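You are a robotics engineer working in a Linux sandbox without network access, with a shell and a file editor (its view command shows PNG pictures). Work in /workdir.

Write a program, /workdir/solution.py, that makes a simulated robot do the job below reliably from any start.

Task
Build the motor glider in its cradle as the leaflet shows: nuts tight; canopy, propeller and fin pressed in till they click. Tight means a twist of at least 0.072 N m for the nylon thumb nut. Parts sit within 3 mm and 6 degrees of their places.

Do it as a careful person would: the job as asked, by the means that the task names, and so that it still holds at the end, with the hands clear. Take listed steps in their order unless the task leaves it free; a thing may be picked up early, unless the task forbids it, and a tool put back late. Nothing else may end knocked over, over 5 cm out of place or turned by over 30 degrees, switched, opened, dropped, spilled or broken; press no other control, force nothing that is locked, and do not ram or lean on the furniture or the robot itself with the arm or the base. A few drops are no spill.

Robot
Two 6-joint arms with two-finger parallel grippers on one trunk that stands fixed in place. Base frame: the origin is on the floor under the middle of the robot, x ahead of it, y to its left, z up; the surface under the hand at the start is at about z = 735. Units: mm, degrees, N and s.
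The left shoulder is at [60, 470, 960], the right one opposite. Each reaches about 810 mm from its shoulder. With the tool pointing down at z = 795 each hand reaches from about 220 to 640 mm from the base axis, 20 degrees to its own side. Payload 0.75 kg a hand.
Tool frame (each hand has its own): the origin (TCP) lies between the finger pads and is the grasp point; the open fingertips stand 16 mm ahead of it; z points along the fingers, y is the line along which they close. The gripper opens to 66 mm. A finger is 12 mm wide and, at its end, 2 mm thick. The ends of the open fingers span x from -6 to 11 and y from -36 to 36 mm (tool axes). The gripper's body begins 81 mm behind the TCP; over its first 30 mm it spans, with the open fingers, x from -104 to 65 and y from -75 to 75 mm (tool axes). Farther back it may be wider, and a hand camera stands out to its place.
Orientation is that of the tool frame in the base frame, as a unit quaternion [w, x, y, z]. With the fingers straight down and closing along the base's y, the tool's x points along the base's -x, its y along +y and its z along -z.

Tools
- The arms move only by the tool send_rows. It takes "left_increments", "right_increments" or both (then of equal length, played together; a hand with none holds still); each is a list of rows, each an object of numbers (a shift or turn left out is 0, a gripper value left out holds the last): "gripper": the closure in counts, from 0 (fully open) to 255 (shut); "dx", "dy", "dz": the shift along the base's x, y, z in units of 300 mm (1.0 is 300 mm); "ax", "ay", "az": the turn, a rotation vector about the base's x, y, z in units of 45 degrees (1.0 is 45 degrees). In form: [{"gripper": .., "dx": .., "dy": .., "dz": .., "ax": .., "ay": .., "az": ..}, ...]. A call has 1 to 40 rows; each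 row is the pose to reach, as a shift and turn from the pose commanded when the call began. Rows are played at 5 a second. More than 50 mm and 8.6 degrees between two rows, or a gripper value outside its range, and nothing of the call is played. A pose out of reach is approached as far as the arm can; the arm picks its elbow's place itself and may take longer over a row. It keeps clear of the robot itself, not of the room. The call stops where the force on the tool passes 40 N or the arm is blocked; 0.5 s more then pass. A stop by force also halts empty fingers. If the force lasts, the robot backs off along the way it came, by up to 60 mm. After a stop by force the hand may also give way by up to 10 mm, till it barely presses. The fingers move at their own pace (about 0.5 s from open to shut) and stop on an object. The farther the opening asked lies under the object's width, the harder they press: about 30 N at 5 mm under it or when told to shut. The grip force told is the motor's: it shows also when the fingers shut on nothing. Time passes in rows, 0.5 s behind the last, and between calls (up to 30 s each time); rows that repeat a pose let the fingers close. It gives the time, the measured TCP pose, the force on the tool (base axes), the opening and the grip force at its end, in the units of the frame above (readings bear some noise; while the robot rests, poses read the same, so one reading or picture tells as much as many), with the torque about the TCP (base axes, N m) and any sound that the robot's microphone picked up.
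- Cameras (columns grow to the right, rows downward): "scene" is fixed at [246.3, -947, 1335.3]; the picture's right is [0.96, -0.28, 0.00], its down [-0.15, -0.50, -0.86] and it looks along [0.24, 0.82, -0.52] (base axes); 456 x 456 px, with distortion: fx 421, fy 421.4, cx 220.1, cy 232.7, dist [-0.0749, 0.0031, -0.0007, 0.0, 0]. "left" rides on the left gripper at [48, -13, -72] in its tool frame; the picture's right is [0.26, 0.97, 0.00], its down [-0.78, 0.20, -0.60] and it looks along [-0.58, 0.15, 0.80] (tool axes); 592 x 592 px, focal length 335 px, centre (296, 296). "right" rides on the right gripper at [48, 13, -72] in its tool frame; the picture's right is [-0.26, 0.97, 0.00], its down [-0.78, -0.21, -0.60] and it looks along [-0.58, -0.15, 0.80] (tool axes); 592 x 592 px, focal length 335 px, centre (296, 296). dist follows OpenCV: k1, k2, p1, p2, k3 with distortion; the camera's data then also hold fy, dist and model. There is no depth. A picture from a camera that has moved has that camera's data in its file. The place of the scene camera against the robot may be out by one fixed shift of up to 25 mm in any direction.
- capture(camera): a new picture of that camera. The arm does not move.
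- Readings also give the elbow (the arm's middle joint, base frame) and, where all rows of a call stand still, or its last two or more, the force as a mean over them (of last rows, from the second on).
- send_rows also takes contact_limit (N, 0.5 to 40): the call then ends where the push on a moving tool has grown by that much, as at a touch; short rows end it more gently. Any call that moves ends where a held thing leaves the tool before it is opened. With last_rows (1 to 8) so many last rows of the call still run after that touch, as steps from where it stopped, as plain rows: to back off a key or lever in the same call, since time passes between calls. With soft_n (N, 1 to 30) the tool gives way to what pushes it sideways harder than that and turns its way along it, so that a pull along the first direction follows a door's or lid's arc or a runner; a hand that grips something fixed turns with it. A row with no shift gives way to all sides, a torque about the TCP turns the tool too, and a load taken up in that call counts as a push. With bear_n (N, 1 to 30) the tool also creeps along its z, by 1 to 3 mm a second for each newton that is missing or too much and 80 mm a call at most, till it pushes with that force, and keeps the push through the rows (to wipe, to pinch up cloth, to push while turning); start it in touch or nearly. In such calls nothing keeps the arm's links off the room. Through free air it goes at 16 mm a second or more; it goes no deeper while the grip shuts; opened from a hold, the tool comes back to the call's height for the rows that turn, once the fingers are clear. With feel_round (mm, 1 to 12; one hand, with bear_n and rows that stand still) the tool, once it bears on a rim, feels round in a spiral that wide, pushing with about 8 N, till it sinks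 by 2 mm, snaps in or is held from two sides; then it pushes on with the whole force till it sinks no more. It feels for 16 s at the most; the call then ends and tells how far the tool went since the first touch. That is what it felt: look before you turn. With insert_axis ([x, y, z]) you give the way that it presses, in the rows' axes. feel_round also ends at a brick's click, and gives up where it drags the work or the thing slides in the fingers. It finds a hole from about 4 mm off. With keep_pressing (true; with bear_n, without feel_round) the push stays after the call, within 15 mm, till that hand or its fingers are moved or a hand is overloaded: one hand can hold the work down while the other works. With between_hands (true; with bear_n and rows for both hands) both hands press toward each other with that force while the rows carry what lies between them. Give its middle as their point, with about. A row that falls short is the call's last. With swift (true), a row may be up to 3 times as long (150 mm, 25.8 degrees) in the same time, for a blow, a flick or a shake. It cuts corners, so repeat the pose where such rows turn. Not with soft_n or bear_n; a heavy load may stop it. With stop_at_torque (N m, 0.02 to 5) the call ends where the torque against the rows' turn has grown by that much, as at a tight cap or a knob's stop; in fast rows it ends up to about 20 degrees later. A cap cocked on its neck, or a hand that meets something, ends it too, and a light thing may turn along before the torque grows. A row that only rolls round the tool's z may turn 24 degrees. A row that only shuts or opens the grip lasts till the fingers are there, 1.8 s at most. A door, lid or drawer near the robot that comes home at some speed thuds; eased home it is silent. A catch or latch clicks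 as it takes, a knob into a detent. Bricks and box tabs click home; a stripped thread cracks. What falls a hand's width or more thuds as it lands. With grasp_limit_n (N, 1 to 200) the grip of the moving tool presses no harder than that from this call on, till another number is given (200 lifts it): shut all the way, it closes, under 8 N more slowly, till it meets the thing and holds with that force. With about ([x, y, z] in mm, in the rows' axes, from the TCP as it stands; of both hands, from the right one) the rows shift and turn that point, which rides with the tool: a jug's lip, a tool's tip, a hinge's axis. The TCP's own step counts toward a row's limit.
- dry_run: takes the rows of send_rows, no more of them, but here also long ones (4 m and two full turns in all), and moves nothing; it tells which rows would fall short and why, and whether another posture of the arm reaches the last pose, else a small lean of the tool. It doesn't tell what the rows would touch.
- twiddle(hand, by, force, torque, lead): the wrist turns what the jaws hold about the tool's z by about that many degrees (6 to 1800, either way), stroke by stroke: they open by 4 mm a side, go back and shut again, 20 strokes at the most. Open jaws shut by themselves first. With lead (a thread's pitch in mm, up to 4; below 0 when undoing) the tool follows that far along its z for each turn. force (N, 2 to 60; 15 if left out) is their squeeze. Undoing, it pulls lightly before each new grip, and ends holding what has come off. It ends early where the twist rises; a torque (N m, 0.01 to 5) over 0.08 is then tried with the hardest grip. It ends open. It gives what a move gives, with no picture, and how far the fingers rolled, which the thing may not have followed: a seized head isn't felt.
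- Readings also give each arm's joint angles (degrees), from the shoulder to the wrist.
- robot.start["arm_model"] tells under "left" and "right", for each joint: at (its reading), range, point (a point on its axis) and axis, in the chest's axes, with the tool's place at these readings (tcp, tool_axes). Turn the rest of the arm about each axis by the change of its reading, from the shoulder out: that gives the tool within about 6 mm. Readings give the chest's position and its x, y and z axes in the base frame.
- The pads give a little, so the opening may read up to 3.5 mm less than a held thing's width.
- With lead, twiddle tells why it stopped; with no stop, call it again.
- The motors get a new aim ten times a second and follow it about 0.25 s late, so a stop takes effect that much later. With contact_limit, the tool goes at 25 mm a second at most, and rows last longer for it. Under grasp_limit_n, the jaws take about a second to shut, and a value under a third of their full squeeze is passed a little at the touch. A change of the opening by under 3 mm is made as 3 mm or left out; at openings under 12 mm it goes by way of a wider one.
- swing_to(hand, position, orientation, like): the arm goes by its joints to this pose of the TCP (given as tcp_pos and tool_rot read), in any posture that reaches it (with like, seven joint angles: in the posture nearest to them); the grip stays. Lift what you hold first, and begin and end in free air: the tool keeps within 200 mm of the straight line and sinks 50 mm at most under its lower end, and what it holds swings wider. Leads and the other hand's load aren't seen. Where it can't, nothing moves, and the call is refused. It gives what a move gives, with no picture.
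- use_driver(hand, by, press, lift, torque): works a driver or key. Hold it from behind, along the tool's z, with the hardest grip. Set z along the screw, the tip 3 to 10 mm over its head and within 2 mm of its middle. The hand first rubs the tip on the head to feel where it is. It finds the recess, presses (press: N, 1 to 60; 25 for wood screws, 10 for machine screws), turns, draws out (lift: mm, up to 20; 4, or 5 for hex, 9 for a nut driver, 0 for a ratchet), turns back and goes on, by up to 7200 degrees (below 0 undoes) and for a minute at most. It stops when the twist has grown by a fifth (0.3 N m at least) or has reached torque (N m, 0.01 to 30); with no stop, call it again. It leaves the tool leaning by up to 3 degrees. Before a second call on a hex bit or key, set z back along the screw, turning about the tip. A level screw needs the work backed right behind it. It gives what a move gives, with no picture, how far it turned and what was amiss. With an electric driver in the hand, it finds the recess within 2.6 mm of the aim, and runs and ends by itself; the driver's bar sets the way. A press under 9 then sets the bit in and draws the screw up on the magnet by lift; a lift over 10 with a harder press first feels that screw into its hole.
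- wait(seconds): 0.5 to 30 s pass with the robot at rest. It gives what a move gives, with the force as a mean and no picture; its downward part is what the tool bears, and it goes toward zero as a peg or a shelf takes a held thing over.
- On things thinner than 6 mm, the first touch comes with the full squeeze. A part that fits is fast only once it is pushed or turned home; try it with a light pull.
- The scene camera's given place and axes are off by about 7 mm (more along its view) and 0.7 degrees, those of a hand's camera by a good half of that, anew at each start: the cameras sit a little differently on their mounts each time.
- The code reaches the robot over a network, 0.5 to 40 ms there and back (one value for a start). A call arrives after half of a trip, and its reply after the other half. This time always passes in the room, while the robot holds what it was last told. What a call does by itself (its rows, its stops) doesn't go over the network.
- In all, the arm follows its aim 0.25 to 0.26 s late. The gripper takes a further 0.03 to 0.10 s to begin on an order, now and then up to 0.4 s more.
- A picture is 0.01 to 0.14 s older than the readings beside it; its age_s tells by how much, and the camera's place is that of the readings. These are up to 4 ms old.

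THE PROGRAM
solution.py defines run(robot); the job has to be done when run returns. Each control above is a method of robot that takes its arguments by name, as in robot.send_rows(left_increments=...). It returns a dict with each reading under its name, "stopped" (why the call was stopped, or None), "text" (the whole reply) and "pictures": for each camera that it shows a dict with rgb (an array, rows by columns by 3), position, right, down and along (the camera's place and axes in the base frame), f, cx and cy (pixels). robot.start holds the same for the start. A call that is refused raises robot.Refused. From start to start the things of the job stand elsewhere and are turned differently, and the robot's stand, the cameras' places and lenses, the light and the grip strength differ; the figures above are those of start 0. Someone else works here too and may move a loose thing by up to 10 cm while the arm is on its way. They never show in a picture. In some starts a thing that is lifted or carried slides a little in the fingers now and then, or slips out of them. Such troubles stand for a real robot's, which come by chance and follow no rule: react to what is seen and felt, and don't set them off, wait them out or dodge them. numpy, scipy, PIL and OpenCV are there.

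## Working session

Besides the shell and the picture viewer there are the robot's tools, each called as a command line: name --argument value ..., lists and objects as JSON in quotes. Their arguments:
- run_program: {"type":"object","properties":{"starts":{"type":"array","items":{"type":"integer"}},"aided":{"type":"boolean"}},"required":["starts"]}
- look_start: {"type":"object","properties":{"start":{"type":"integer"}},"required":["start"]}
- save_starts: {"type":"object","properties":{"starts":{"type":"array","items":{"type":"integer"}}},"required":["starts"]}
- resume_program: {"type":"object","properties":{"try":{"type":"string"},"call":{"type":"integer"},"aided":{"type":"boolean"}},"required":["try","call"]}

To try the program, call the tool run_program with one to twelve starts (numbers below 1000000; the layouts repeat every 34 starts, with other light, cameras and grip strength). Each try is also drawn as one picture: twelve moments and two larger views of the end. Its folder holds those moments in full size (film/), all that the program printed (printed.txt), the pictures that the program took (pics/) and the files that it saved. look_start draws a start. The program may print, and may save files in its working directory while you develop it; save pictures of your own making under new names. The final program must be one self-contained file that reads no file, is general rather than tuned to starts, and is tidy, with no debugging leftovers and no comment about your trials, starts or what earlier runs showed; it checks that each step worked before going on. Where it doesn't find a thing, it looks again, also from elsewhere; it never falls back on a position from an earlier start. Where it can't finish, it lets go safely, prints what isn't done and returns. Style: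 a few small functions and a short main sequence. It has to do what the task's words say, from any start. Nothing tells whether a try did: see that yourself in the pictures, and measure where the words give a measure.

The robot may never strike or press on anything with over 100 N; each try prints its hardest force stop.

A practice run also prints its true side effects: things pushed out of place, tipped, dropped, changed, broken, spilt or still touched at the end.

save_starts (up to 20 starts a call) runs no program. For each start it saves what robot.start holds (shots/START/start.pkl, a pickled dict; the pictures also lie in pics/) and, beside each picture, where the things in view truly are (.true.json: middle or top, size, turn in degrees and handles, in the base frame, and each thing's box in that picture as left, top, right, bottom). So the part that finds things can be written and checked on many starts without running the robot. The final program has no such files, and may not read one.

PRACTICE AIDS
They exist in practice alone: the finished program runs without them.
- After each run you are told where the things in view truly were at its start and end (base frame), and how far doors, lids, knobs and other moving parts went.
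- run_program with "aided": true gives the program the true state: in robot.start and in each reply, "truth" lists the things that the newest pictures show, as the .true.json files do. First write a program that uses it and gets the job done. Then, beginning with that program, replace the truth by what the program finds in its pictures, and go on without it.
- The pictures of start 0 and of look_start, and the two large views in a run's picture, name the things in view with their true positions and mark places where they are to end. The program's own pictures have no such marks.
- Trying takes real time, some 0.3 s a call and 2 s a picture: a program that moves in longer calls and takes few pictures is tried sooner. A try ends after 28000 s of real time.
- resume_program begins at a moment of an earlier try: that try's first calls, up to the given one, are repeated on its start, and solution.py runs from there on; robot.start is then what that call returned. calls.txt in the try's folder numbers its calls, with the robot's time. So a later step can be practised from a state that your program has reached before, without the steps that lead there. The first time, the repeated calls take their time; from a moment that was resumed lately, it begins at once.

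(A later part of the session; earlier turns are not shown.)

```bash
cd /workdir; cat src/a_geom.py src/b_model.py src/c_view.py
```

```text
"""Builds the motor glider in its cradle.

All places are in the board's frame: the origin is the middle of the board's top, x points away from the robot, y toward
the glider's nose and z up. Units are mm, degrees and N. The hand cameras find their own place from the board's grid,
which calibrates each arm as it works; parts are measured by fitting their outlines to the pictures.
"""
import collections
import functools
import itertools

import cv2
import numpy as np
from numpy.linalg import inv, norm
from scipy.spatial import ConvexHull

X, Y, Z = np.eye(3)
HOOKS = []  #DEV
def note(*a): [h(*a) for h in HOOKS]  #DEV


class Trouble(Exception):
    """A step did not work out."""


# ---------------------------------------------------------------- geometry

def rot(vector):
    """Rotation matrix of a rotation vector in degrees."""
    return cv2.Rodrigues(np.radians(np.asarray(vector, float)))[0]


def rotvec(matrix):
    return np.degrees(cv2.Rodrigues(np.ascontiguousarray(matrix[:3, :3]))[0].ravel())


def pose(place=(0, 0, 0), turn=(0, 0, 0)):
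    """4 x 4 pose from a place and a rotation vector or matrix."""
    result = np.eye(4)
    result[:3, :3] = turn if np.ndim(turn) == 2 else rot(turn)
    result[:3, 3] = place
    return result


def apply(frame, points):
    return np.asarray(points, float) @ frame[:3, :3].T + frame[:3, 3]


def moved(frame, step, about=None):
    """The frame shifted by step[:3] and turned by step[3:] (if given) about a point, both in the outer axes."""
    about = frame[:3, 3] if about is None else np.asarray(about, float)
    turn = rot(step[3:]) if len(step) > 3 else np.eye(3)
    return pose(about + step[:3] + turn @ (frame[:3, 3] - about), turn @ frame[:3, :3])


def between(start, end, about=None):
    """The step with which moved() takes start to end."""
    about = start[:3, 3] if about is None else np.asarray(about, float)
    change = end @ inv(start)
    return np.r_[apply(change, about) - about, rotvec(change)]


def unit(vectors):
    return vectors / np.maximum(norm(vectors, axis=-1, keepdims=True), 1e-12)


def heading(frame):
    return np.degrees(np.arctan2(frame[1, 0], frame[0, 0]))


def angle(a, b):
    return np.degrees(np.arccos(np.clip(unit(a) @ unit(b), -1, 1)))


class Solid:
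    """A convex body. Its tint tells how its colour stands out from what is round it (None: its outline isn't used)."""

    def __init__(self, points, tint=None):
        hull = ConvexHull(np.asarray(points, float))
        normals = hull.equations[:, :3]
        pairs = [(i, j) for i, row in enumerate(hull.neighbors) for j in row if j > i and normals[i] @ normals[j] < 0.999999]
        self.tint = tint
        self.points = hull.points[hull.vertices]
        self.faces = hull.points[hull.simplices]
        walls = np.c_[np.r_[np.eye(3), -np.eye(3)], np.r_[-hull.max_bound, hull.min_bound]]
        self.planes = np.unique(np.r_[hull.equations, walls].round(5), axis=0)
        self.ends = np.array([hull.points[np.intersect1d(*hull.simplices[list(pair)])] for pair in pairs])
        self.sides = normals[np.array(pairs)]
        self.middle = (self.points.min(0) + self.points.max(0)) / 2
        self.radius = norm(self.points - self.middle, axis=1).max()

    def hit(self, eye, rays):
        """How far along each unit ray from the eye the body begins (inf where the ray misses it)."""
        result = np.full(len(rays), np.inf)
        near = norm(np.cross(rays, self.middle - eye), axis=1) < self.radius
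        slope = rays[near] @ self.planes[:, :3].T + 1e-12
        reach = -(self.planes[:, :3] @ eye + self.planes[:, 3]) / slope
        enter, leave = np.where(slope < 0, reach, 0).max(1), np.where(slope > 0, reach, np.inf).min(1)
        result[near] = np.where(enter < leave, enter, np.inf)
        return result

    def distance(self, points):
        """A lower bound of each point's distance from the body, negative inside."""
        return (points @ self.planes[:, :3].T + self.planes[:, 3]).max(1)

    def outline(self, eye):
        """The edges that bound the body as seen from the eye, each running with the body on its left."""
        facing = np.einsum('ijk,ik->ij', self.sides, eye - self.ends[:, 0]) > 0
        ends = self.ends[facing[:, 0] != facing[:, 1]]
        left = np.cross(ends[:, 1] - ends[:, 0], self.points.mean(0) - ends[:, 0])
        return np.where((np.sum(left * (eye - ends[:, 0]), 1) > 0)[:, None, None], ends, ends[:, ::-1])


class Mark:
    """A flat patch on a surface; its corners run anticlockwise as seen from outside.

    Where it is the top of a wall (1) or the mouth of a pocket (-1), only edges that hide their wall are used.
    """

    def __init__(self, corners, tint, sides=None, wall=0):
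        corners = np.asarray(corners, float)
        self.corners, self.tint, self.sides, self.wall = corners, tint, sides, wall
        self.normal = unit(np.cross(corners, np.roll(corners, -1, 0)).sum(0))
        self.ends = np.stack([corners, np.roll(corners, -1, 0)], 1)[slice(None) if sides is None else list(sides)]

    def at(self, frame):
        return Mark(apply(frame, self.corners), self.tint, self.sides, self.wall)

    def outline(self, eye):
        sights, walls = unit(eye - self.ends.mean(1)), unit(np.cross(self.ends[:, 1] - self.ends[:, 0], self.normal))
        return self.ends[(sights @ self.normal > 0.15) & (self.wall * np.sum(sights * walls, 1) < 0.04)]


class Shape:
    """Solids and marks in one frame."""

    def __init__(self, solids, marks=()):
        self.solids, self.marks = list(solids), list(marks)
        self.points = np.vstack([solid.points for solid in self.solids])
        self.low, self.high = self.points.min(0), self.points.max(0)
        self.middle = (self.low + self.high) / 2

    def at(self, frame):
        return Shape([Solid(apply(frame, solid.points), solid.tint) for solid in self.solids], [mark.at(frame) for mark in self.marks])

    def cloud(self, spacing):
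        """Points all over the solids' surfaces."""
        patches = [self.points]
        for face in np.vstack([solid.faces for solid in self.solids]):
            count = int(norm(face - np.roll(face, 1, 0), axis=1).max() / spacing) + 1
            a, b = np.triu_indices(count + 1)
            patches.append(np.c_[a, b - a, count - b] @ face / count)
        points = np.vstack(patches)
        return np.r_[self.points, points[np.unique((points / spacing).round(), axis=0, return_index=True)[1]]]

    def distance(self, points, slack):
        """The least room between the shape and points with a slack round each; more than 25 mm is told as 25."""
        near = np.all((points > self.low - 30) & (points < self.high + 30), 1)
        points, slack = points[near], slack[near]
        return min((solid.distance(points) - slack).min(initial=25.0) for solid in self.solids) if near.any() else 25.0


def spread(*deviations):
    return np.diag(np.square(np.array(deviations, float)))


def turned(covariance, frame):
    """A covariance of steps along the frame's own axes, for steps along the outer ones."""
    axes = np.kron(np.eye(2), frame[:3, :3])
    return axes @ covariance @ axes.T


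def corners(xs, ys, zs):
    return np.array(list(itertools.product(xs, ys, zs)), float)


def bevelled(length, width, height, bevel):
    """Corners of a box that stands on the origin, with its edges cut back."""
    half = np.array([length, width, height]) / 2
    return np.vstack([corners(*[(-s, s) for s in half - bevel * (1 - axis)]) for axis in np.eye(3)]) + half * Z


def ring(radius, x, y, z, count=20):
    turns = np.arange(count) * 2 * np.pi / count
    return np.c_[x + radius * np.cos(turns), y + radius * np.sin(turns), np.full(count, z)]


def rectangle(x, y, z, size_x, size_y):
    return np.array([(-1, -1, 0), (1, -1, 0), (1, 1, 0), (-1, 1, 0)]) * (size_x / 2, size_y / 2, 0) + (x, y, z)


def mirrored(points, axis):
    points = np.asarray(points, float)
    return np.vstack([points, points * (1 - 2 * axis)])


def lathe(profile, count):
    """Points of a body turned about y, from (y, radius) pairs."""
    return np.vstack([ring(radius, 0, 0, y, count) for y, radius in profile])[:, [0, 2, 1]]


def oval(y, half_width, low, high, roundness, turns):
    """A cross-section between a box (roundness 0) and an ellipse (1), at the given angles."""
    sides = np.c_[np.cos(np.radians(turns)), np.sin(np.radians(turns))].round(9)
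    across, up = (np.sign(sides) * np.abs(sides) ** roundness).T
    return np.c_[half_width * across, np.full(len(up), y), (high + low + (high - low) * up) / 2]
from a_geom import *  #DEV


# ---------------------------------------------------------------- the kit and the hand
# Each part is drawn as it sits in the finished glider: y toward the nose, z up.

DARK, WHITE, PALE = (-0.33, -0.33, -0.33), (0.8, 0.3, -0.1), (1.0, 0.0, -0.6)
RED, YELLOW, BLUE, ORANGE = (1.0, -0.7, -0.5), (0.6, 0.4, -1.0), (-0.7, -0.5, 0.4), (1.0, -0.2, -0.8)
BOARD_HALF, BOARD_THICKNESS = np.array([195.0, 450.0]), 12.0
GRID = (np.array([-172.27, -123.05, -73.89, -24.84, 24.79, 73.93, 123.11, 172.23]),
        np.array([-422.16, -372.39, -322.61, -272.72, -223.09, -174.15, -124.38, -74.62, -24.89,
                  24.98, 74.73, 124.45, 174.16, 223.79, 272.82, 322.55, 372.27, 422.07]))
DECK, STUDS, STUD_TOP, THREAD_START, WING_TOP = 64.0, (50.0, 6.0), 100.0, 93.0, 89.0
POST, POST_WIDTH = np.array([-13.0, 0.0, 38.0]), 20
PINCH = np.array([4.2, 0.0, 14.6])


def cylinder(radius, y, low, high, tint=None, count=10):
    return Solid(np.r_[ring(radius, 0, y, low, count), ring(radius, 0, y, high, count)], tint)


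def fuselage_shape():
    stations = [(170, 22, 38), (-20, 22.1, 38), (-142.4, 11.1, 44), (-207, 9.1, 46)]
    sections = [np.r_[corners((-w, w), [y], (DECK, keel + 8)), corners((8 - w, w - 8), [y], [keel])] for y, w, keel in stations]
    turns = np.arange(0, 360, 22.5)
    nose = np.r_[oval(170, 21.1, 37, 71.3, 0.35, turns), oval(185, 20.2, 37.2, 72.7, 0.8, turns), oval(200, 13.5, 42.5, 69.5, 1, turns)]
    saddle = np.r_[corners((-22, 22), (76.6, -22), [DECK]), corners((-20, 20), (76.6, -5), [80])]
    solids = [Solid(np.r_[a, b]) for a, b in zip(sections, sections[1:])] + [Solid(nose, RED), Solid(saddle)]
    solids += [cylinder(2, y, 80, STUD_TOP) for y in STUDS] + [cylinder(2, y, DECK, 68) for y in (-153, -199)]
    rear = [(side * w, y, DECK) for side in (-1, 1) for y, w, _ in stations[1:][::-side]]
    marks = [Mark(rectangle(0, 123.5, DECK, 44.1, 93), WHITE, (1, 3), 1), Mark(rear, WHITE, range(5), 1), Mark(rectangle(0, 160, DECK, 40, 20), WHITE, [2])]
    pockets = [(136, 17, 45), (96, 15, 23), (-39, 11.9, 22.9), (-71, 11.9, 22.9), (-176, 5.6, 26.8)]
    marks += [Mark(rectangle(0, y, DECK, width, length), DARK, wall=-1) for y, width, length in pockets]
    return Shape(solids, marks + [Mark(oval(200, 3.2, 52.8, 59.2, 1, -turns), (-1.0, 0.5, 0.5))])


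def blocks(*ranges):
    return Shape([Solid(corners(*block)) for block in ranges])


def canopy_shape():
    arches = [(46, 20.7, 10.4), (33.3, 21.5, 18.9), (5.7, 21.5, 25.3), (-25.4, 21.5, 24.3), (-46, 21.2, 18)]
    return Shape([Solid(np.vstack([oval(y, w, -h, h, 0.75, np.arange(0, 181, 15)) for y, w, h in arches]), DARK)])


def propeller_shape():
    blade = np.array([(x, 6.1 + side * sweep + skin, side * chord) for x, sweep, chord in ((12, -1.9, 3.8), (29, -1.7, 5.6), (53, -0.25, 2.2))
                      for side in (-1, 1) for skin in (-0.5, 0.5)])
    spinner = lathe([(0, 13), (16.3, 13), (24, 10.7), (30.1, 6.1), (33, 1.5)], 16)
    return Shape([Solid(spinner, WHITE), Solid(lathe([(0, 2), (-9, 2), (-12, 0.8)], 8)), Solid(blade, DARK), Solid(blade * (-1, 1, -1), DARK)])


def tailplane_shape():
    outline = mirrored([(12, 30.1), (79.7, 8.1), (85.9, -2.1), (85.9, -23.9), (77.5, -29)], X[:2])
    marks = [Mark(rectangle(0, 0, 5, 5.6, 26.8), DARK), Mark(rectangle(0, -8, 5, 124.2, 34), (0.0, 0.6, 0.4), (1, 3))]
    return Shape([Solid([(x, y, z) for x, y in outline for z in (0, 5)], PALE)], marks + [Mark(ring(2.25, 0, y, 5, 10), DARK) for y in (-23, 23)])


def fin_shape():
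    outline = [(29.7, 16), (-5.4, 77.9), (-12.1, 83.7), (-29.8, 83.7), (-36, 77.6), (-31.9, 16)]
    return Shape([Solid([(x, y, z) for y, z in outline for x in (-2.5, 2.5)], RED), Solid(corners((-2.5, 2.5), (-13, 13), (0, 16)), RED)])


def wing_shape():
    half = np.array([(16, 40.1, 2.2), (16, 33.8, 7.5), (16, 16.6, 9.5), (16, -38.2, 1.2), (16, 32.3, 0),
                     (218.7, 32.8, 15.5), (218.7, 28.5, 19.7), (218.7, 16.7, 21), (218.7, -21, 14.8), (218.7, 27.4, 14.9),
                     (231, 27.2, 16.8), (231, 15.7, 18.4), (231, -11.1, 14.6)])
    marks = [Mark(ring(2.4, 0, y, 9, 10), DARK) for y in (-22, 22)] + [Mark([(-7, 30, 9), (7, 30, 9), (0, 38, 9)], RED)]
    return Shape([Solid(corners((-16, 16), (-38, 40), (0, 9)), PALE), Solid(half, PALE), Solid(half * (-1, 1, 1), PALE)], marks)


def servo_shape():
    return Shape([Solid(bevelled(11, 22, 20, 1.3), BLUE), cylinder(4.5, -5, 20, 24), Solid(corners((-9, 9), (-7.2, -2.8), (24.3, 25.7)), WHITE)])


def nut_shape():
    body = np.vstack([ring(radius, 0, 0, z, 22)[:, [1, 0, 2]] for radius, z in ((6.7, 0), (7.75, 1), (7.75, 11), (6.7, 12))])
    return Shape([Solid(body, ORANGE)], [Mark(ring(2.2, 0, 0, z, 10)[::way], (-1.0, 0.0, 0.3)) for z, way in ((12, 1), (0, -1))])


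GROUND = blocks(((-250, 500), (-800, 800), (-60, -BOARD_THICKNESS)), ((-195, 195), (-450, 450), (-BOARD_THICKNESS, 0)))
STANDS = blocks(((-19, 49), (135, 155), (0, 56)), ((-19, 49), (-10, 10), (0, 56)), ((-5, 35), (-205, -185), (0, 46)),
                ((-5, 35), (-220, -208), (0, 59)), ((-15, 19), (369, 389), (0, 10)), ((89, 111), (-400, -370), (0, 10)),
                ((-29, -21), (-301, -269), (0, 10)), ((61, 69), (-301, -269), (0, 10)))
FUSELAGE, WING = fuselage_shape(), wing_shape()
FUSELAGE_HOME, WING_HOME = pose((15, 0, 0)), pose((-114, 0, 12), (0, 0, 90))
MAT = Mark(rectangle(0, 0, 0, 384, 894), (-1.0, -0.1, 0.9))
FINGER = (np.array([(-0.8, 0, 15), (-0.8, 1.6, 15), (9.2, 0, 14.3), (9.2, 1.6, 14.3),
                    (-19.1, 5, -36.9), (-19.1, 25.2, -36.9), (20, 5, -39.6), (20, 25.2, -39.6)]),
          np.r_[corners((-21, 19), (5, 26), [-33]), corners((-27, 25), (5, 27), (-41, -55)), corners((-22, 19), (6, 27), [-81])])
PALM = Shape(blocks(((-24, 24), (-75, 75), (-115, -81)), ((24, 50), (-24, 24), (-100, -86)), ((-106, -24), (-26, 26), (-150, -100)),
                    ((-32, 32), (-36, 36), (-230, -115))).solids
             + [Solid([(x, y, z) for x, z in ((56, -72), (67, -83), (57, -95), (45, -84)) for y in (-26, 26)])])
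FINGER_CLOUD, PALM_CLOUD = np.r_[Shape([Solid(FINGER[0])]).cloud(2.5), Shape([Solid(FINGER[1])]).cloud(6)], PALM.cloud(8)


def fingers(gap):
    return Shape([Solid((piece + gap / 2 * Y) * (1, side, 1), tint) for side in (-1, 1) for piece, tint in zip(FINGER, (DARK, None))])


@functools.lru_cache(64)
def hand_cloud(gap):
    """Points over the hand in the tool's frame, and the room that each needs beyond the fingertips'."""
    points = np.r_[mirrored(FINGER_CLOUD + gap / 2 * Y, Y), PALM_CLOUD]
    return points, np.clip(-points[:, 2] / 20, 0, 5)
from b_model import *  #DEV


# ---------------------------------------------------------------- pictures

def quality(fit):
    """The share of a fitted outline that lies on edges of the picture."""
    return fit[2] / (fit[3] + 10)


class View:
    """A picture with the pose of its camera and the things that may hide others in it."""

    def __init__(self, picture, camera):
        self.rgb = cv2.GaussianBlur(picture['rgb'].astype('f4'), (0, 0), 0.7)
        self.focal, self.centre = picture['f'], np.array([picture['cx'], picture['cy']]) - 0.5
        self.size = self.rgb.shape[0]
        self.camera = camera

    @staticmethod
    def planned(camera):
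        """A blank view, to work out what a hand's camera would see."""
        return View(dict(rgb=np.zeros((592, 1, 3)), f=335, cx=296, cy=296), camera)

    def project(self, points):
        local = apply(inv(self.camera), points)
        return local[..., :2] / np.maximum(local[..., 2:], 1.0) * self.focal + self.centre

    def rays(self, pixels):
        return unit(np.c_[(pixels - self.centre) / self.focal, np.ones(len(pixels))]) @ self.camera[:3, :3].T

    def on_level(self, pixels, height):
        rays = self.rays(np.atleast_2d(pixels))
        return self.camera[:3, 3] + rays * ((height - self.camera[2, 3]) / np.minimum(rays[:, 2:], -1e-3))

    def inside(self, pixels, margin):
        return np.all((pixels > margin) & (pixels < self.size - 1 - margin), -1)

    def colours(self, pixels):
        return cv2.remap(self.rgb, pixels.astype('f4'), None, cv2.INTER_LINEAR, borderMode=cv2.BORDER_REPLICATE)

    def depths(self, pixels, shape, frame):
        """For each solid of the shape, how far away it is behind each pixel."""
        eye, rays = apply(inv(frame), self.camera[:3, 3]), self.rays(pixels) @ frame[:3, :3]
        return np.array([solid.hit(eye, rays) for solid in shape.solids])

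    def across(self, points, tangents):
        """Pixels of edge points, and the unit steps in the picture that lead outward across the edge."""
        pixels = self.project(points)
        along = unit(self.project(points + 0.1 * tangents) - pixels)
        return pixels, np.c_[-along[:, 1], along[:, 0]]

    def samples(self, shape, frame, others, spacing=4.0):
        """Points on the shape's edges that are in plain sight, in its own frame, with their tangents and tints."""
        eye, found = apply(inv(frame), self.camera[:3, 3]), [np.zeros((0, 11))]
        for index, item in enumerate(shape.solids + shape.marks):
            for a, b in item.outline(eye) if item.tint is not None else ():
                count = int(min(norm(np.subtract(*self.project(apply(frame, (a, b))))) / spacing + 0.6, 150))
                shares = (np.arange(count)[:, None] + 0.5) / max(count, 1)
                found.append(np.c_[a + shares * (b - a), np.tile(np.r_[unit(b - a), item.tint, index, norm(b - a)], (count, 1))])
        found = np.vstack(found)
        found = found[self.inside(self.project(apply(frame, found[:, :3])), 4) & (apply(inv(self.camera) @ frame, found[:, :3])[:, 2] > 5)]
        pixels, outward = self.across(apply(frame, found[:, :3]), found[:, 3:6] @ frame[:3, :3].T)
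        away, owner = norm(found[:, :3] - eye, axis=1), found[:, 9].astype(int)
        keep = self.depths(pixels, shape, frame).min(0) > away - 1.5
        beyond = self.depths(pixels + 2 * outward, shape, frame)
        for index, solid in enumerate(shape.solids):
            alike = [i for i, other in enumerate(shape.solids) if other.tint == solid.tint or other.tint is None]
            keep &= (owner != index) | np.isinf(beyond[alike].min(0))
        for (other, place), side in itertools.product(others, (-3, 3)):
            keep &= self.depths(pixels + side * outward, other, place).min(0) > away - 0.5
        return found[keep, :3], found[keep, 3:6], found[keep, 6:9]

    def edges(self, pixels, outward, tints, reach):
        """Along each outward step, where the best edge of the right tint lies (nan where there is none)."""
        steps, along = np.arange(-reach - 3, reach + 3.1, 0.5), outward[:, ::-1] * (1, -1)
        lines = pixels[:, None] + steps[:, None] * outward[:, None]
        colours = sum(self.colours(lines + side * along[:, None]) for side in (-1.2, 0, 1.2)) / 3
        logs = np.log(colours + 12)
        contrast = np.einsum('ijk,ik->ij', logs[:, 2:-10] - logs[:, 10:-2], tints)
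        slope = norm(colours[:, 6:-4] - colours[:, 4:-6], axis=2)
        before, here, after = slope[:, :-2], slope[:, 1:-1], slope[:, 2:]
        offsets = steps[6:-6]
        score = np.where((here >= before) & (here > after) & (here > 4) & (contrast > 0.1), np.minimum(contrast, 0.7), 0)
        score *= np.exp(-(offsets / reach) ** 2)
        rows, best = np.arange(len(pixels)), score.argmax(1)
        before, here, after = before[rows, best], here[rows, best], after[rows, best]
        exact = offsets[best] + 0.25 * (after - before) / np.maximum(2 * here - before - after, 1e-6)
        return np.where(score[rows, best] > 0, exact, np.nan)

    def contrasts(self, shape, frame, shifts):
        """How well the shape's outline stands out with the shape shifted along its own axes by each of these."""
        points, tangents, tints = self.samples(shape, frame, ())
        _, outward = self.across(apply(frame, points), tangents @ frame[:3, :3].T)
        pixels = self.project(apply(frame, points + shifts[:, None]))
        inner, outer = [np.log(self.colours(pixels + side * outward) + 12) for side in (-4, 4)]
        return np.clip(np.sum((inner - outer) * tints, 2), 0, 0.5).mean(1)

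    def fit(self, shape, frame, doubt, others=(), reaches=(8, 4, 2), about=None):
        """Moves a shape from a guessed pose until its edges lie on the picture's.

        doubt is the guess's covariance for a step about the given point. Returns the pose, its covariance, the number
        of edge points that agree and the number that should be in sight.
        """
        about, guess = frame[:3, 3] if about is None else about, frame
        prior = weight = inv(doubt)
        agree = np.zeros(0, bool)
        for reach in reaches:
            points, tangents, tints = self.samples(shape, frame, others)
            if len(points) < 6:
                return guess, doubt, 0, len(points)
            pixels, outward = self.across(apply(frame, points), tangents @ frame[:3, :3].T)
            offsets = self.edges(pixels, outward, tints, reach)
            seen = np.isfinite(offsets)
            targets = pixels + outward * np.nan_to_num(offsets)[:, None]
            for scale in np.maximum(reach * np.array([1, 0.5, 0.35, 0.25]), 0.6):
                world, done = apply(frame, points), between(guess, frame, about)
                pixels, local = self.project(world), apply(inv(self.camera), world)
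                miss = np.sum((pixels - targets) * outward, 1)
                pull = np.c_[outward, -np.sum(outward * local[:, :2], 1) / local[:, 2]] * self.focal / local[:, 2:] @ self.camera[:3, :3].T
                slopes = np.c_[pull, np.radians(np.cross(world - about - done[:3], pull))]
                trust = seen / (1 + (miss / scale) ** 2) ** 2 / max(reach / 2, 1) ** 2
                weight = slopes.T @ (slopes * trust[:, None]) + prior
                frame = moved(frame, -np.linalg.solve(weight, slopes.T @ (trust * miss) + prior @ done), about + done[:3])
            agree = seen & (np.abs(miss) < 1.2)
        return frame, inv(weight), int(agree.sum()), len(agree)

    def board_mask(self):
        red, green, blue = np.moveaxis(cv2.GaussianBlur(self.rgb, (0, 0), 1.0) + 2, 2, 0)
        return (blue > 1.25 * red) & (blue < 3.4 * red) & (green > 1.1 * red) & (blue > 1.08 * green) & (blue < 1.85 * green) & (blue > 40)

    def grid_lines(self):
        """Pixels on the middle of the board's thin pale lines, and the lines' directions there."""
        mask = cv2.erode(self.board_mask().astype('u1'), np.ones((9, 9), 'u1')) > 0
        if mask.sum() < 500:
            return np.zeros((0, 2)), np.zeros((0, 2))
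        smooth = cv2.GaussianBlur(np.log(self.rgb[..., 0] + self.rgb[..., 1] + 10), (0, 0), 1.2)
        dx, dy = cv2.Sobel(smooth, -1, 1, 0) / 8, cv2.Sobel(smooth, -1, 0, 1) / 8
        xx, xy, yy = [cv2.GaussianBlur(cv2.Sobel(a, -1, i, 1 - i) / 8, (0, 0), 0.6) for a, i in ((dx, 1), (dx, 0), (dy, 0))]
        strength = np.hypot((xx - yy) / 2, xy)
        crest = np.maximum(strength - (xx + yy) / 2, 0) * mask
        cos2, sin2, total = [cv2.GaussianBlur(a * crest, (0, 0), 3) for a in ((yy - xx) / 2, -xy, strength)]
        nx, ny = np.cos(np.arctan2(sin2, cos2) / 2), np.sin(np.arctan2(sin2, cos2) / 2)
        bend = xx * nx * nx + 2 * xy * nx * ny + yy * ny * ny
        shift = -(dx * nx + dy * ny) / np.minimum(bend, -1e-6)
        on = mask & (bend < -3.5 * np.median(np.abs(bend[mask]))) & (np.abs(shift) < 0.55) & (np.hypot(cos2, sin2) > 0.7 * total)
        _, labels, boxes, _ = cv2.connectedComponentsWithStats(cv2.dilate(on.astype('u1'), np.ones((3, 3), 'u1')))
        on &= (np.hypot(boxes[:, 2], boxes[:, 3]) > 14)[labels]
        return np.argwhere(on)[:, ::-1] + shift[on][:, None] * np.c_[nx[on], ny[on]], np.c_[-ny[on], nx[on]]

    def find_board(self, landmarks, doubt, hand):
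        """Corrects a camera pose that is far off by the outlines of the board and the big things on it.

        Returns the pose's covariance, or None where they don't fit.
        """
        sparse = np.argwhere(np.ones((self.size // 10,) * 2))[:, ::-1] * 10
        sparse = sparse[(self.rays(sparse)[:, 2] < -0.4) & (self.rgb[sparse[:, 1], sparse[:, 0]].max(1) > 60)]
        votes, spots = np.where(self.board_mask()[sparse[:, 1], sparse[:, 0]], 1, -0.5), self.on_level(sparse, 0)
        shifts, eye, tries = np.arange(-250, 251, 5), self.camera[:3, 3], []
        for turn in range(-12, 13, 4):
            turned_spots = (spots - eye) @ rot(turn * Z).T + eye
            on_x, on_y = [1.0 * (np.abs(turned_spots[:, i] + shifts[:, None]) < BOARD_HALF[i]) for i in (0, 1)]
            scores = on_x * votes @ on_y.T
            i, j = np.unravel_index(scores.argmax(), scores.shape)
            tries.append((scores[i, j], np.array([shifts[i], shifts[j], 0, 0, 0, turn])))
        fits, step = [], max(tries, key=lambda entry: entry[0])[1]
        below = apply(inv(moved(self.camera, step)), np.r_[eye[:2] + step[:2], 0])
        for tilt in ((0, 0), (3, 3), (3, -3), (-3, 3), (-3, -3)):
            camera = moved(self.camera, step)
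            camera = moved(camera, np.r_[0, 0, 0, tilt, 0], apply(camera, below))
            frame, sure, agree, expected = self.fit(landmarks, self.camera @ inv(camera), doubt, [hand], (32, 20, 12, 6, 3, 2), eye)
            fits.append((agree, expected, frame, sure))
        agree, expected, frame, sure = max(fits, key=lambda entry: entry[0])
        self.camera = inv(frame) @ self.camera
        return 4 * sure + spread(1, 1, 1, 0.2, 0.2, 0.2) if agree > max(150, 0.7 * expected) else None

    def fit_grid(self, doubt):
        """Refines the camera's pose from the grid; returns the weight of that measurement, or None if there is none."""
        pixels, directions = self.grid_lines()
        steep = self.rays(pixels)[:, 2] < -0.3
        pixels, directions, guess = pixels[steep], directions[steep], self.camera
        if len(pixels) < 100:
            return None
        planes = unit(np.cross(self.rays(pixels), self.rays(pixels + directions)))
        axes = (np.abs(planes[:, 1]) < np.abs(planes[:, 0])).astype(int)
        straight = np.abs(planes[np.arange(len(axes)), axes]) < 0.12
        pixels, along = pixels[straight], np.eye(3)[axes[straight]]
        for scale in (8, 5, 3, 2, 1, 1, 0.6, 0.6):
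            rays, spots = self.rays(pixels), self.on_level(pixels, 0)
            for i, lines in enumerate(GRID):
                spots[:, i] = np.where(along[:, i], spots[:, i], lines[np.abs(spots[:, i, None] - lines).argmin(1)])
            planes = np.cross(spots - self.camera[:3, 3], along)
            gain = self.focal / norm((planes @ self.camera[:3, :3])[:, :2], axis=1) / (rays @ self.camera[:3, 2])
            miss = gain * np.sum(planes * rays, 1)
            slopes = gain[:, None] * np.c_[np.cross(rays, along), np.radians(np.cross(rays, planes))]
            weighted = slopes.T / (1 + (miss / scale) ** 2) ** 2 / 4
            self.camera = moved(self.camera, -np.linalg.solve(weighted @ slopes + inv(doubt) / 4, weighted @ miss + inv(doubt) / 4 @ between(guess, self.camera)))
        agree = np.abs(miss) < 1.2
        return weighted @ slopes + inv(doubt) / 4 if agree.sum() > 80 and agree.mean() > 0.6 else None
```

```bash
cd /workdir; cat src/d_arm.py src/e_kit.py
```

```text
from c_view import *  #DEV


# ---------------------------------------------------------------- the arms

UPPER_ARM, FOREARM, HAND = np.array([59.55, 0.0, 300.0]), 300.0, 199.8
LOWEST, HIGHEST = np.array([-120, -90, 18, -150, 12, -166]), np.array([120, 66, 160, 150, 120, 166])
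STICTION = np.array([0.23, 0.42, 0.3, 0.07, 0.07, 0.07])
STIFFNESS = np.radians([43, 265, 227, 78, 37, 10.4]) * 1000
SCATTER = spread(0.8, 0.8, 0.8, 0.25, 0.25, 0.25)


def tool_for(joints):
    """The tool's pose, from the shoulder."""
    upper = rot(joints[0] * Z) @ rot(joints[1] * Y)
    fore = upper @ rot(joints[2] * Y)
    hand = fore @ rot(joints[3] * Z) @ rot(joints[4] * Y) @ rot(joints[5] * Z)
    return pose(upper @ UPPER_ARM + FOREARM * fore[:, 2] + HAND * hand[:, 2], hand)


def joints_for(tools):
    """Joint angles for one or many tool poses; out of reach the arm is stretched toward them."""
    wrist = tools[..., :3, 3] - HAND * tools[..., :3, 2]
    (x, y, z), far, upper, crook = np.moveaxis(wrist, -1, 0), norm(wrist, axis=-1), norm(UPPER_ARM), np.arctan2(*UPPER_ARM[::2])
    waist = np.arctan2(y, x)
    shoulder = np.arctan2(np.hypot(x, y), z) - np.arccos(np.clip((far ** 2 + upper ** 2 - FOREARM ** 2) / (2 * upper * far), -1, 1)) - crook
    elbow = np.arccos(np.clip((far ** 2 - upper ** 2 - FOREARM ** 2) / (2 * upper * FOREARM), -1, 1)) + crook
    (cw, cp), (sw, sp) = np.cos([waist, shoulder + elbow])[..., None], np.sin([waist, shoulder + elbow])[..., None]
    out, side, up = cw * tools[..., 0, :3] + sw * tools[..., 1, :3], cw * tools[..., 1, :3] - sw * tools[..., 0, :3], tools[..., 2, :3]
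    down, along = cp * out - sp * up, sp * out + cp * up
    return np.degrees(np.stack([waist, shoulder, elbow, np.arctan2(side[..., 2], down[..., 2]), np.arccos(np.clip(along[..., 2], -1, 1)),
                                np.arctan2(along[..., 1], -along[..., 0])], -1))


def strain(joints, slack=0):
    """How awkward a posture is: it grows near the joints' ends and as the arm stretches, and is inf out of reach."""
    spare = np.minimum(joints - LOWEST, HIGHEST - joints).min(-1) + slack
    return np.where(spare > 0, 8 / (np.abs(spare) + 4) + (np.maximum(52 - joints[..., 2], 0) / 12) ** 2, np.inf)


def slopes(function, values, about=None):
    """How the pose that a function gives changes with each of its values."""
    here = function(values)
    return np.array([between(here, function(values + step), about) for step in 0.01 * np.eye(len(values))]).T / 0.01


def subdivided(path, shift=32.0, turn=7.0):
    """A path of joint angles in steps that move the tool by no more than these."""
    result = []
    for start, end in zip(path, path[1:]):
        tools = [tool_for(joints) for joints in np.linspace(start, end, 7)]
        steps = np.array([between(a, b) for a, b in zip(tools, tools[1:])])
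        count = 6 * max(norm(steps[:, :3], axis=1).max() / shift, norm(steps[:, 3:], axis=1).max() / turn)
        result += list(np.linspace(start, end, int(count) + 2)[1:])
    return np.array(result)


def as_rows(steps):
    return [dict(zip(('dx', 'dy', 'dz', 'ax', 'ay', 'az'), step)) for step in (np.array(steps) / (300, 300, 300, 45, 45, 45)).tolist()]


def camera_of(picture):
    return pose(picture['position'], np.array([picture['right'], picture['down'], picture['along']]).T)


class Arm:
    """One arm with its hand and camera. It learns how its readings differ from where the hand truly is."""

    def __init__(self, robot, side):
        self.robot, self.side = robot, side
        self.shoulder = np.add(robot.start['chest position'], robot.start['arm_model'][side]['point'][1])
        self.rest = np.array([-8 if side == 'left' else 8, -8, 95, 0, 85, 0])
        self.errors = np.zeros(24)
        self.error_doubt = spread(40, 40, 8, 0.7, 0.7, 0.7, 0.7, 0.7, 0.7, 3, 3, 3, 1, 1, 1, 0.4, 0.4, 0.4, *np.sqrt(np.diag(SCATTER)))
        self.read(robot.start)
        self.mount = self.nominal_mount = inv(tool_for(self.joints)) @ pose(-self.shoulder) @ camera_of(robot.start['pictures'][side])
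        self.mount_quality, self.looked_from, self.located = 0, self.joints, False
        self.load = self.hold = self.aim = None

    def read(self, reply):
        w, *axis = reply[self.side + '_tool_rot']
        turn = 2 * np.degrees(np.arctan2(norm(axis), w)) * unit(np.array(axis))
        self.joints = joints_for(pose(reply[self.side + '_tcp_pos'] - self.shoulder, turn))
        self.gap, self.squeeze = reply[self.side + '_finger_gap'], reply[self.side + '_grip_force']
        self.force, self.moment = np.array(reply[self.side + '_wrist_force']), np.array(reply[self.side + '_moment'])
        return reply

    def ends(self, errors):
        """What the errors put before and behind the chain of joints; the last six hold only near the present posture."""
        tip = errors[12:18] + errors[18:]
        return pose(self.shoulder - (520, 0, 747) + errors[:3], errors[3:6]), pose(tip[:3], tip[3:])

    def tool_at(self, joints, errors=None):
        errors = self.errors if errors is None else errors
        base, tip = self.ends(errors)
        return base @ tool_for(joints + errors[6:12]) @ tip

    def joints_at(self, tools):
        base, tip = self.ends(self.errors)
        return joints_for(inv(base) @ tools @ inv(tip)) - self.errors[6:12]

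    @property
    def tool(self):
        return self.tool_at(self.joints)

    @property
    def hand(self):
        return fingers(self.gap), self.tool

    @property
    def parked(self):
        return norm(self.joints - self.rest) < 6

    @property
    def board(self):
        """The board's pose in the robot's base frame."""
        return inv(self.ends(self.errors)[0] @ pose(-self.shoulder))

    def board_moved(self, shift, roughness=1.0):
        """Allows for a move of the board that is known only roughly."""
        levers = np.zeros((24, 3))
        levers[:2, :2], levers[:3, 2], levers[5, 2] = np.eye(2), np.radians(np.cross(Z, self.ends(self.errors)[0][:3, 3])), 1
        self.errors[:3] -= shift
        self.error_doubt = self.error_doubt + levers @ spread(*roughness * np.array([20, 15, 3])) @ levers.T

    # ------------------------------------------------------------ seeing

    def capture(self):
        return self.robot.capture(camera=self.side)['pictures'][self.side]

    def camera_at(self, errors):
        return self.tool_at(self.joints, errors) @ self.mount

    def look(self, picture=None, landmarks=None):
        """Takes a picture, and improves the arm's calibration by what it shows of the board."""
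        picture = picture or self.capture()
        kept = np.r_[np.ones(18), np.full(6, 0.97 * np.exp(-norm(self.joints - self.looked_from) / 40))]
        self.errors, self.error_doubt, self.looked_from = kept * self.errors, np.outer(kept, kept) * self.error_doubt, self.joints
        self.error_doubt[18:, 18:] += (1 - kept[-1] ** 2) * SCATTER
        view, change = View(picture, self.camera_at(self.errors)), slopes(self.camera_at, self.errors)
        doubt = change @ self.error_doubt @ change.T + SCATTER
        if landmarks and (np.diag(doubt)[:3].max() > 7 ** 2 or np.diag(doubt)[3:].max() > 1.5 ** 2):
            doubt = view.find_board(landmarks, doubt, (fingers(self.gap - 6), self.tool))
        weight = view.fit_grid(doubt) if doubt is not None and self.mount_quality else None
        self.located = weight is not None
        if self.located:
            self.calibrate(view.camera, inv(weight) + SCATTER / 100)
        view.camera = self.camera_at(self.errors)
        return view

    def calibrate(self, camera, doubt):
        """Fits the errors to a pose that the camera is measured to have."""
        before = self.errors
        for _ in range(3):
            change = slopes(self.camera_at, self.errors)
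            gain = self.error_doubt @ change.T @ inv(change @ self.error_doubt @ change.T + doubt)
            self.errors = before + gain @ (between(self.camera_at(self.errors), camera) + change @ (self.errors - before))
        self.error_doubt = self.error_doubt - gain @ change @ self.error_doubt
        self.error_doubt = (self.error_doubt + self.error_doubt.T) / 2

    def find_fingers(self, picture):
        """Measures where the camera sits on the hand, unless an earlier picture showed the fingers better."""
        view, shape, shifts, fits = View(picture, self.nominal_mount), fingers(self.gap), corners(*3 * [np.linspace(-9, 9, 13)]), []
        scores = view.contrasts(shape, pose(), shifts)
        for _ in range(6):
            shift = shifts[scores.argmax()]
            scores[norm(shifts - shift, axis=1) < 3] = 0
            fits.append(view.fit(shape, pose(shift), spread(4, 4, 4, 0.4, 0.4, 0.4), reaches=(6, 4, 2)))
        best = max(fits, key=quality)
        note('fingers', best[2:], between(pose(), best[0]))  #DEV
        if quality(best) > max(0.8, self.mount_quality + 0.02):
            self.mount, self.mount_quality = inv(best[0]) @ self.nominal_mount, quality(best)

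    # ------------------------------------------------------------ moving

    def step(self, steps, gap=None):
        """Sends shifts and turns from the pose last commanded."""
        rows = as_rows(steps)
        for row, opening in zip(rows, np.broadcast_to(gap, len(rows)) if gap is not None else ()):
            row['gripper'] = int(np.clip((66.2 - opening) / 0.2612, 0, 255)) if opening else 255
        reply = self.read(self.robot.send_rows(**{self.side + '_increments': rows}))
        stopped = reply['stopped']
        if self.aim is not None:
            self.aim = None if stopped else moved(self.aim, steps[-1])
        if stopped and 'reach' not in stopped and 'short' not in stopped and (self.load or 'left the tool' not in stopped):
            raise Trouble(stopped)
        return reply

    def send(self, aims, gap=None, touching=False):
        """Sends joint angles. In free air the arm is taken to be where it was last sent; in touch its aim is kept track of."""
        start = tool_for(self.joints) if self.aim is None else self.aim
        self.aim = start if touching else None
        return self.step([between(start, tool_for(aim)) for aim in aims], gap)

    def play(self, path, gap=None):
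        """Goes through joint angles from where the arm is now, a little ahead of them to overcome friction."""
        lead = STICTION * np.tanh(np.diff(np.vstack([self.joints, path]), axis=0) / 0.1)
        return self.send(np.vstack([path + lead, path[-1] + lead[-1], path[-1]]), gap)

    def follow(self, path, gap=None):
        """Goes along a path of any length through free air."""
        path = subdivided([self.joints, *path])
        while len(path):
            turns = [norm(rotvec(tool_for(joints) @ inv(tool_for(self.joints)))) for joints in path[:36]]
            count = int(np.sum(np.maximum.accumulate(turns) < 150))
            self.play(path[:count], gap)
            path = path[count:]
            path = subdivided([self.joints, *path], 40, 8) if len(path) else path

    def glide(self, goal, gap=None):
        """Goes to a tool pose near by on a straight line."""
        start, change = self.tool, between(self.tool, goal)
        count = int(max(norm(change[:3]) / 10, norm(change[3:]) / 5)) + 1
        path = self.joints_at(np.array([moved(start, change * share) for share in np.linspace(0, 1, count + 1)[1:]]))
        path[:, 2] = np.maximum(path[:, 2], 17)
        self.play(path, gap)

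    def close_in(self, goal, straight, way=Z, gap=None):
        """Backs off and comes to a pose, on a straight line for the last stretch.

        The joints always arrive from the same side, so friction shifts them alike each time and a repeat makes up for it.
        """
        axes = self.ends(self.errors)[0][:3, :3]
        step, way = (between(self.tool, goal).reshape(2, 3) @ axes).ravel(), way @ axes
        aside = rot(self.joints[0] * Z) @ (-9, 8, 14) + 8 * (way - way[2] * Z)
        clear, top = max(straight + step[:3] @ way, 0) * way, step + np.r_[straight * way + aside, 0, 0, 0]
        start = np.r_[clear, 0, 0, 0]
        count = int(max(norm((top - start)[:3]) / 20, norm(top[3:]) / 4)) + 2
        rows = [start] * (1 + int(norm(clear) / 10)) if clear.any() else []
        rows = [row * (index + 1) / len(rows) for index, row in enumerate(rows)] + [*np.linspace(start, top, count)[1:], top, top]
        rows += [top - np.r_[share * aside, 0, 0, 0] for share in (0.3, 0.55, 0.8)]
        rows += [step + np.r_[height * way, 0, 0, 0] for height in np.linspace(straight, 0, int(straight / 3) + 2)]
        self.step(rows, gap)

    def miss(self, goal, point):
        """How far a point that rides with the tool is from its mark at the goal, and how far the tool is turned."""
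        return between(goal, self.tool, point)

    def pushing(self, tool, force, point):
        """The joint angles to aim for so that the tool, if it is held up at a pose, pushes with a force at a point."""
        joints = self.joints_at(tool)
        return joints + np.degrees(slopes(self.tool_at, joints, point)[:3].T @ force) / STIFFNESS

    def push(self, goal, force, point, rows=4):
        start, end = self.joints if self.aim is None else joints_for(self.aim), self.pushing(goal, force, point)
        count = max(rows, len(subdivided([start, end], 25, 5)))
        return self.send([*np.linspace(start, end, count + 1)[1:], end], touching=True)

    def relax(self):
        """Takes back whatever the arm aims beyond where it is."""
        if self.aim is not None:
            self.send(subdivided([joints_for(self.aim), self.joints], 15, 3))

    def grip(self, gap):
        self.step([np.zeros(6)], gap)
from d_arm import *  #DEV


# ---------------------------------------------------------------- the parts and how to hold them

SKEWS = list(itertools.product((0, -15, 15, -30, 30), (0, -12, 12)))


def askew(tools, swing, tilt):
    """Tool poses swung about the upright and tilted sideways; a loose part lines up with the fingers as they shut."""
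    result = pose(turn=swing * Z) @ tools @ moved(pose(), (0, 0, 0, tilt, 0, 0), PINCH)
    result[..., :3, 3] += (tools - result)[..., :3, :] @ np.r_[PINCH, 1]
    return result


def pinches(point, axis, width, leans, cost=0.0):
    """Tool poses in a part's frame that close along an axis on a point, each with the width held and a cost."""
    result = []
    for lean, across in itertools.product(leans, (axis, -axis)):
        along = rot(lean * axis) @ (X if axis[2] else -Z)
        turn = np.c_[np.cross(across, along), across, along]
        result.append((pose(point - turn @ PINCH, turn), width, cost))
    return result


def box_pinches(size, high):
    result = pinches(high * Z, X, size[0], range(-55, 56, 5)) + pinches(high * Z, Y, size[1], range(-55, 56, 5), 0.3)
    return result + [grip for axis, width in zip((X, Y, Z), size) for grip in pinches(size[2] / 2 * Z, axis, width, range(0, 360, 15), 1)]


def rests(shape):
    """The poses in which a shape lies on a level top at the origin, the upright one first."""
    planes, result = ConvexHull(shape.points).equations, []
    heights = -(planes[:, :3] @ shape.middle + planes[:, 3])
    for down in (-Z, X, -X, Y, -Y, Z):
        best = np.argmin(heights + 1000 * (planes[:, :3] @ down < 0.95))
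        axis = np.cross(planes[best, :3], -Z)
        turn = rot(angle(planes[best, :3], -Z) * (unit(axis) if norm(axis) > 1e-6 else Y))
        result.append(pose(heights[best] * Z - turn @ shape.middle, turn))
    return result


class Part:
    """A piece of the kit. Its seat is in the fuselage's frame; it goes in against its way, and over its depth.

    Twins are the turns that leave it looking the same. Foam gives under the fingers.
    """

    def __init__(self, name, shape, seat, depth, grips, twins=1, home=None, way=Z, clicks=False, foam=False, clasp=0, drops=False):
        self.name, self.shape, self.seat, self.depth, self.way, self.clicks = name, shape, pose(seat), depth, way, clicks
        self.grips, self.widths, self.costs = map(np.array, zip(*grips))
        self.twins = np.array([pose(turn=turn * Z) for turn in np.arange(twins) * 360 / twins])
        self.rests, self.cloud = rests(shape), shape.cloud(6)
        self.frame, self.home, self.lost_at, self.done, self.foam, self.clasp, self.drops = home, home, None, False, foam, clasp, drops


def kit():
    """The parts in the leaflet's order."""
    leans = range(-55, 56, 5)
    battery, receiver = Shape([Solid(bevelled(16, 44, 20, 1.5), YELLOW)]), Shape([Solid(bevelled(14, 22, 20, 1.5), DARK)])
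    parts = [Part('battery', battery, (0, 136, 54), 10, box_pinches((16, 44, 20), 15), 2),
             Part('receiver', receiver, (0, 96, 54), 10, box_pinches((14, 22, 20), 15), 2)]
    grips = pinches((0, 5, 15), X, 11, range(-55, 11, 5)) + pinches(15 * Z, Y, 22, leans) + box_pinches((11, 22, 20), 15)[92:]
    parts += [Part('servo', servo_shape(), (0, y, 54), 10, grips) for y in (-39, -71)]
    grips = [grip for y, z in ((0, 6), (-18, 6), (16, 6), (-34, 6), (28, 5), (8, 11), (-25, 11))
             for grip in pinches((0, y, z), X, 42, leans, abs(y) / 12 + (z - 6) / 3)]
    parts.append(Part('canopy', canopy_shape(), (0, 123.3, DECK), 16, grips, clicks=True))
    parts.append(Part('propeller', propeller_shape(), (0, 200, 56), 12, pinches((0, 16, -1), X, 26, leans),
                      home=pose((2, 370, 21), 8.5 * Y), way=Y, clicks=True))
    grips = pinches((0, 0, 1.3), Y, 59.3, range(-15, 16, 5))
    parts.append(Part('tailplane', tailplane_shape(), (0, -176, DECK), 4, grips, home=pose((20, -285, 10)), foam=True, drops=True))
    parts.append(Part('fin', fin_shape(), (0, -176, 53), 16, pinches((0, -3, 32), X, 5, leans), home=pose((100, -385, 0)),
                      clicks=True, foam=True))
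    grips = [grip for lean in range(-10, 31, 5) for grip in pinches((0, -33, 3.4 + abs(lean - 9) / 14), X, 32, [lean])]
    parts.append(Part('wing', WING, (0, 28, 80), 20, grips, home=WING_HOME, foam=True, clasp=28))
    grips = pinches(7.5 * Z, Y, 15.5, range(-135, 136, 5)) + pinches(6 * Z, Z, 12, range(0, 360, 15), 1)
    return parts + [Part('nut', nut_shape(), (0, y, THREAD_START), 7, grips, 24) for y in STUDS]
```

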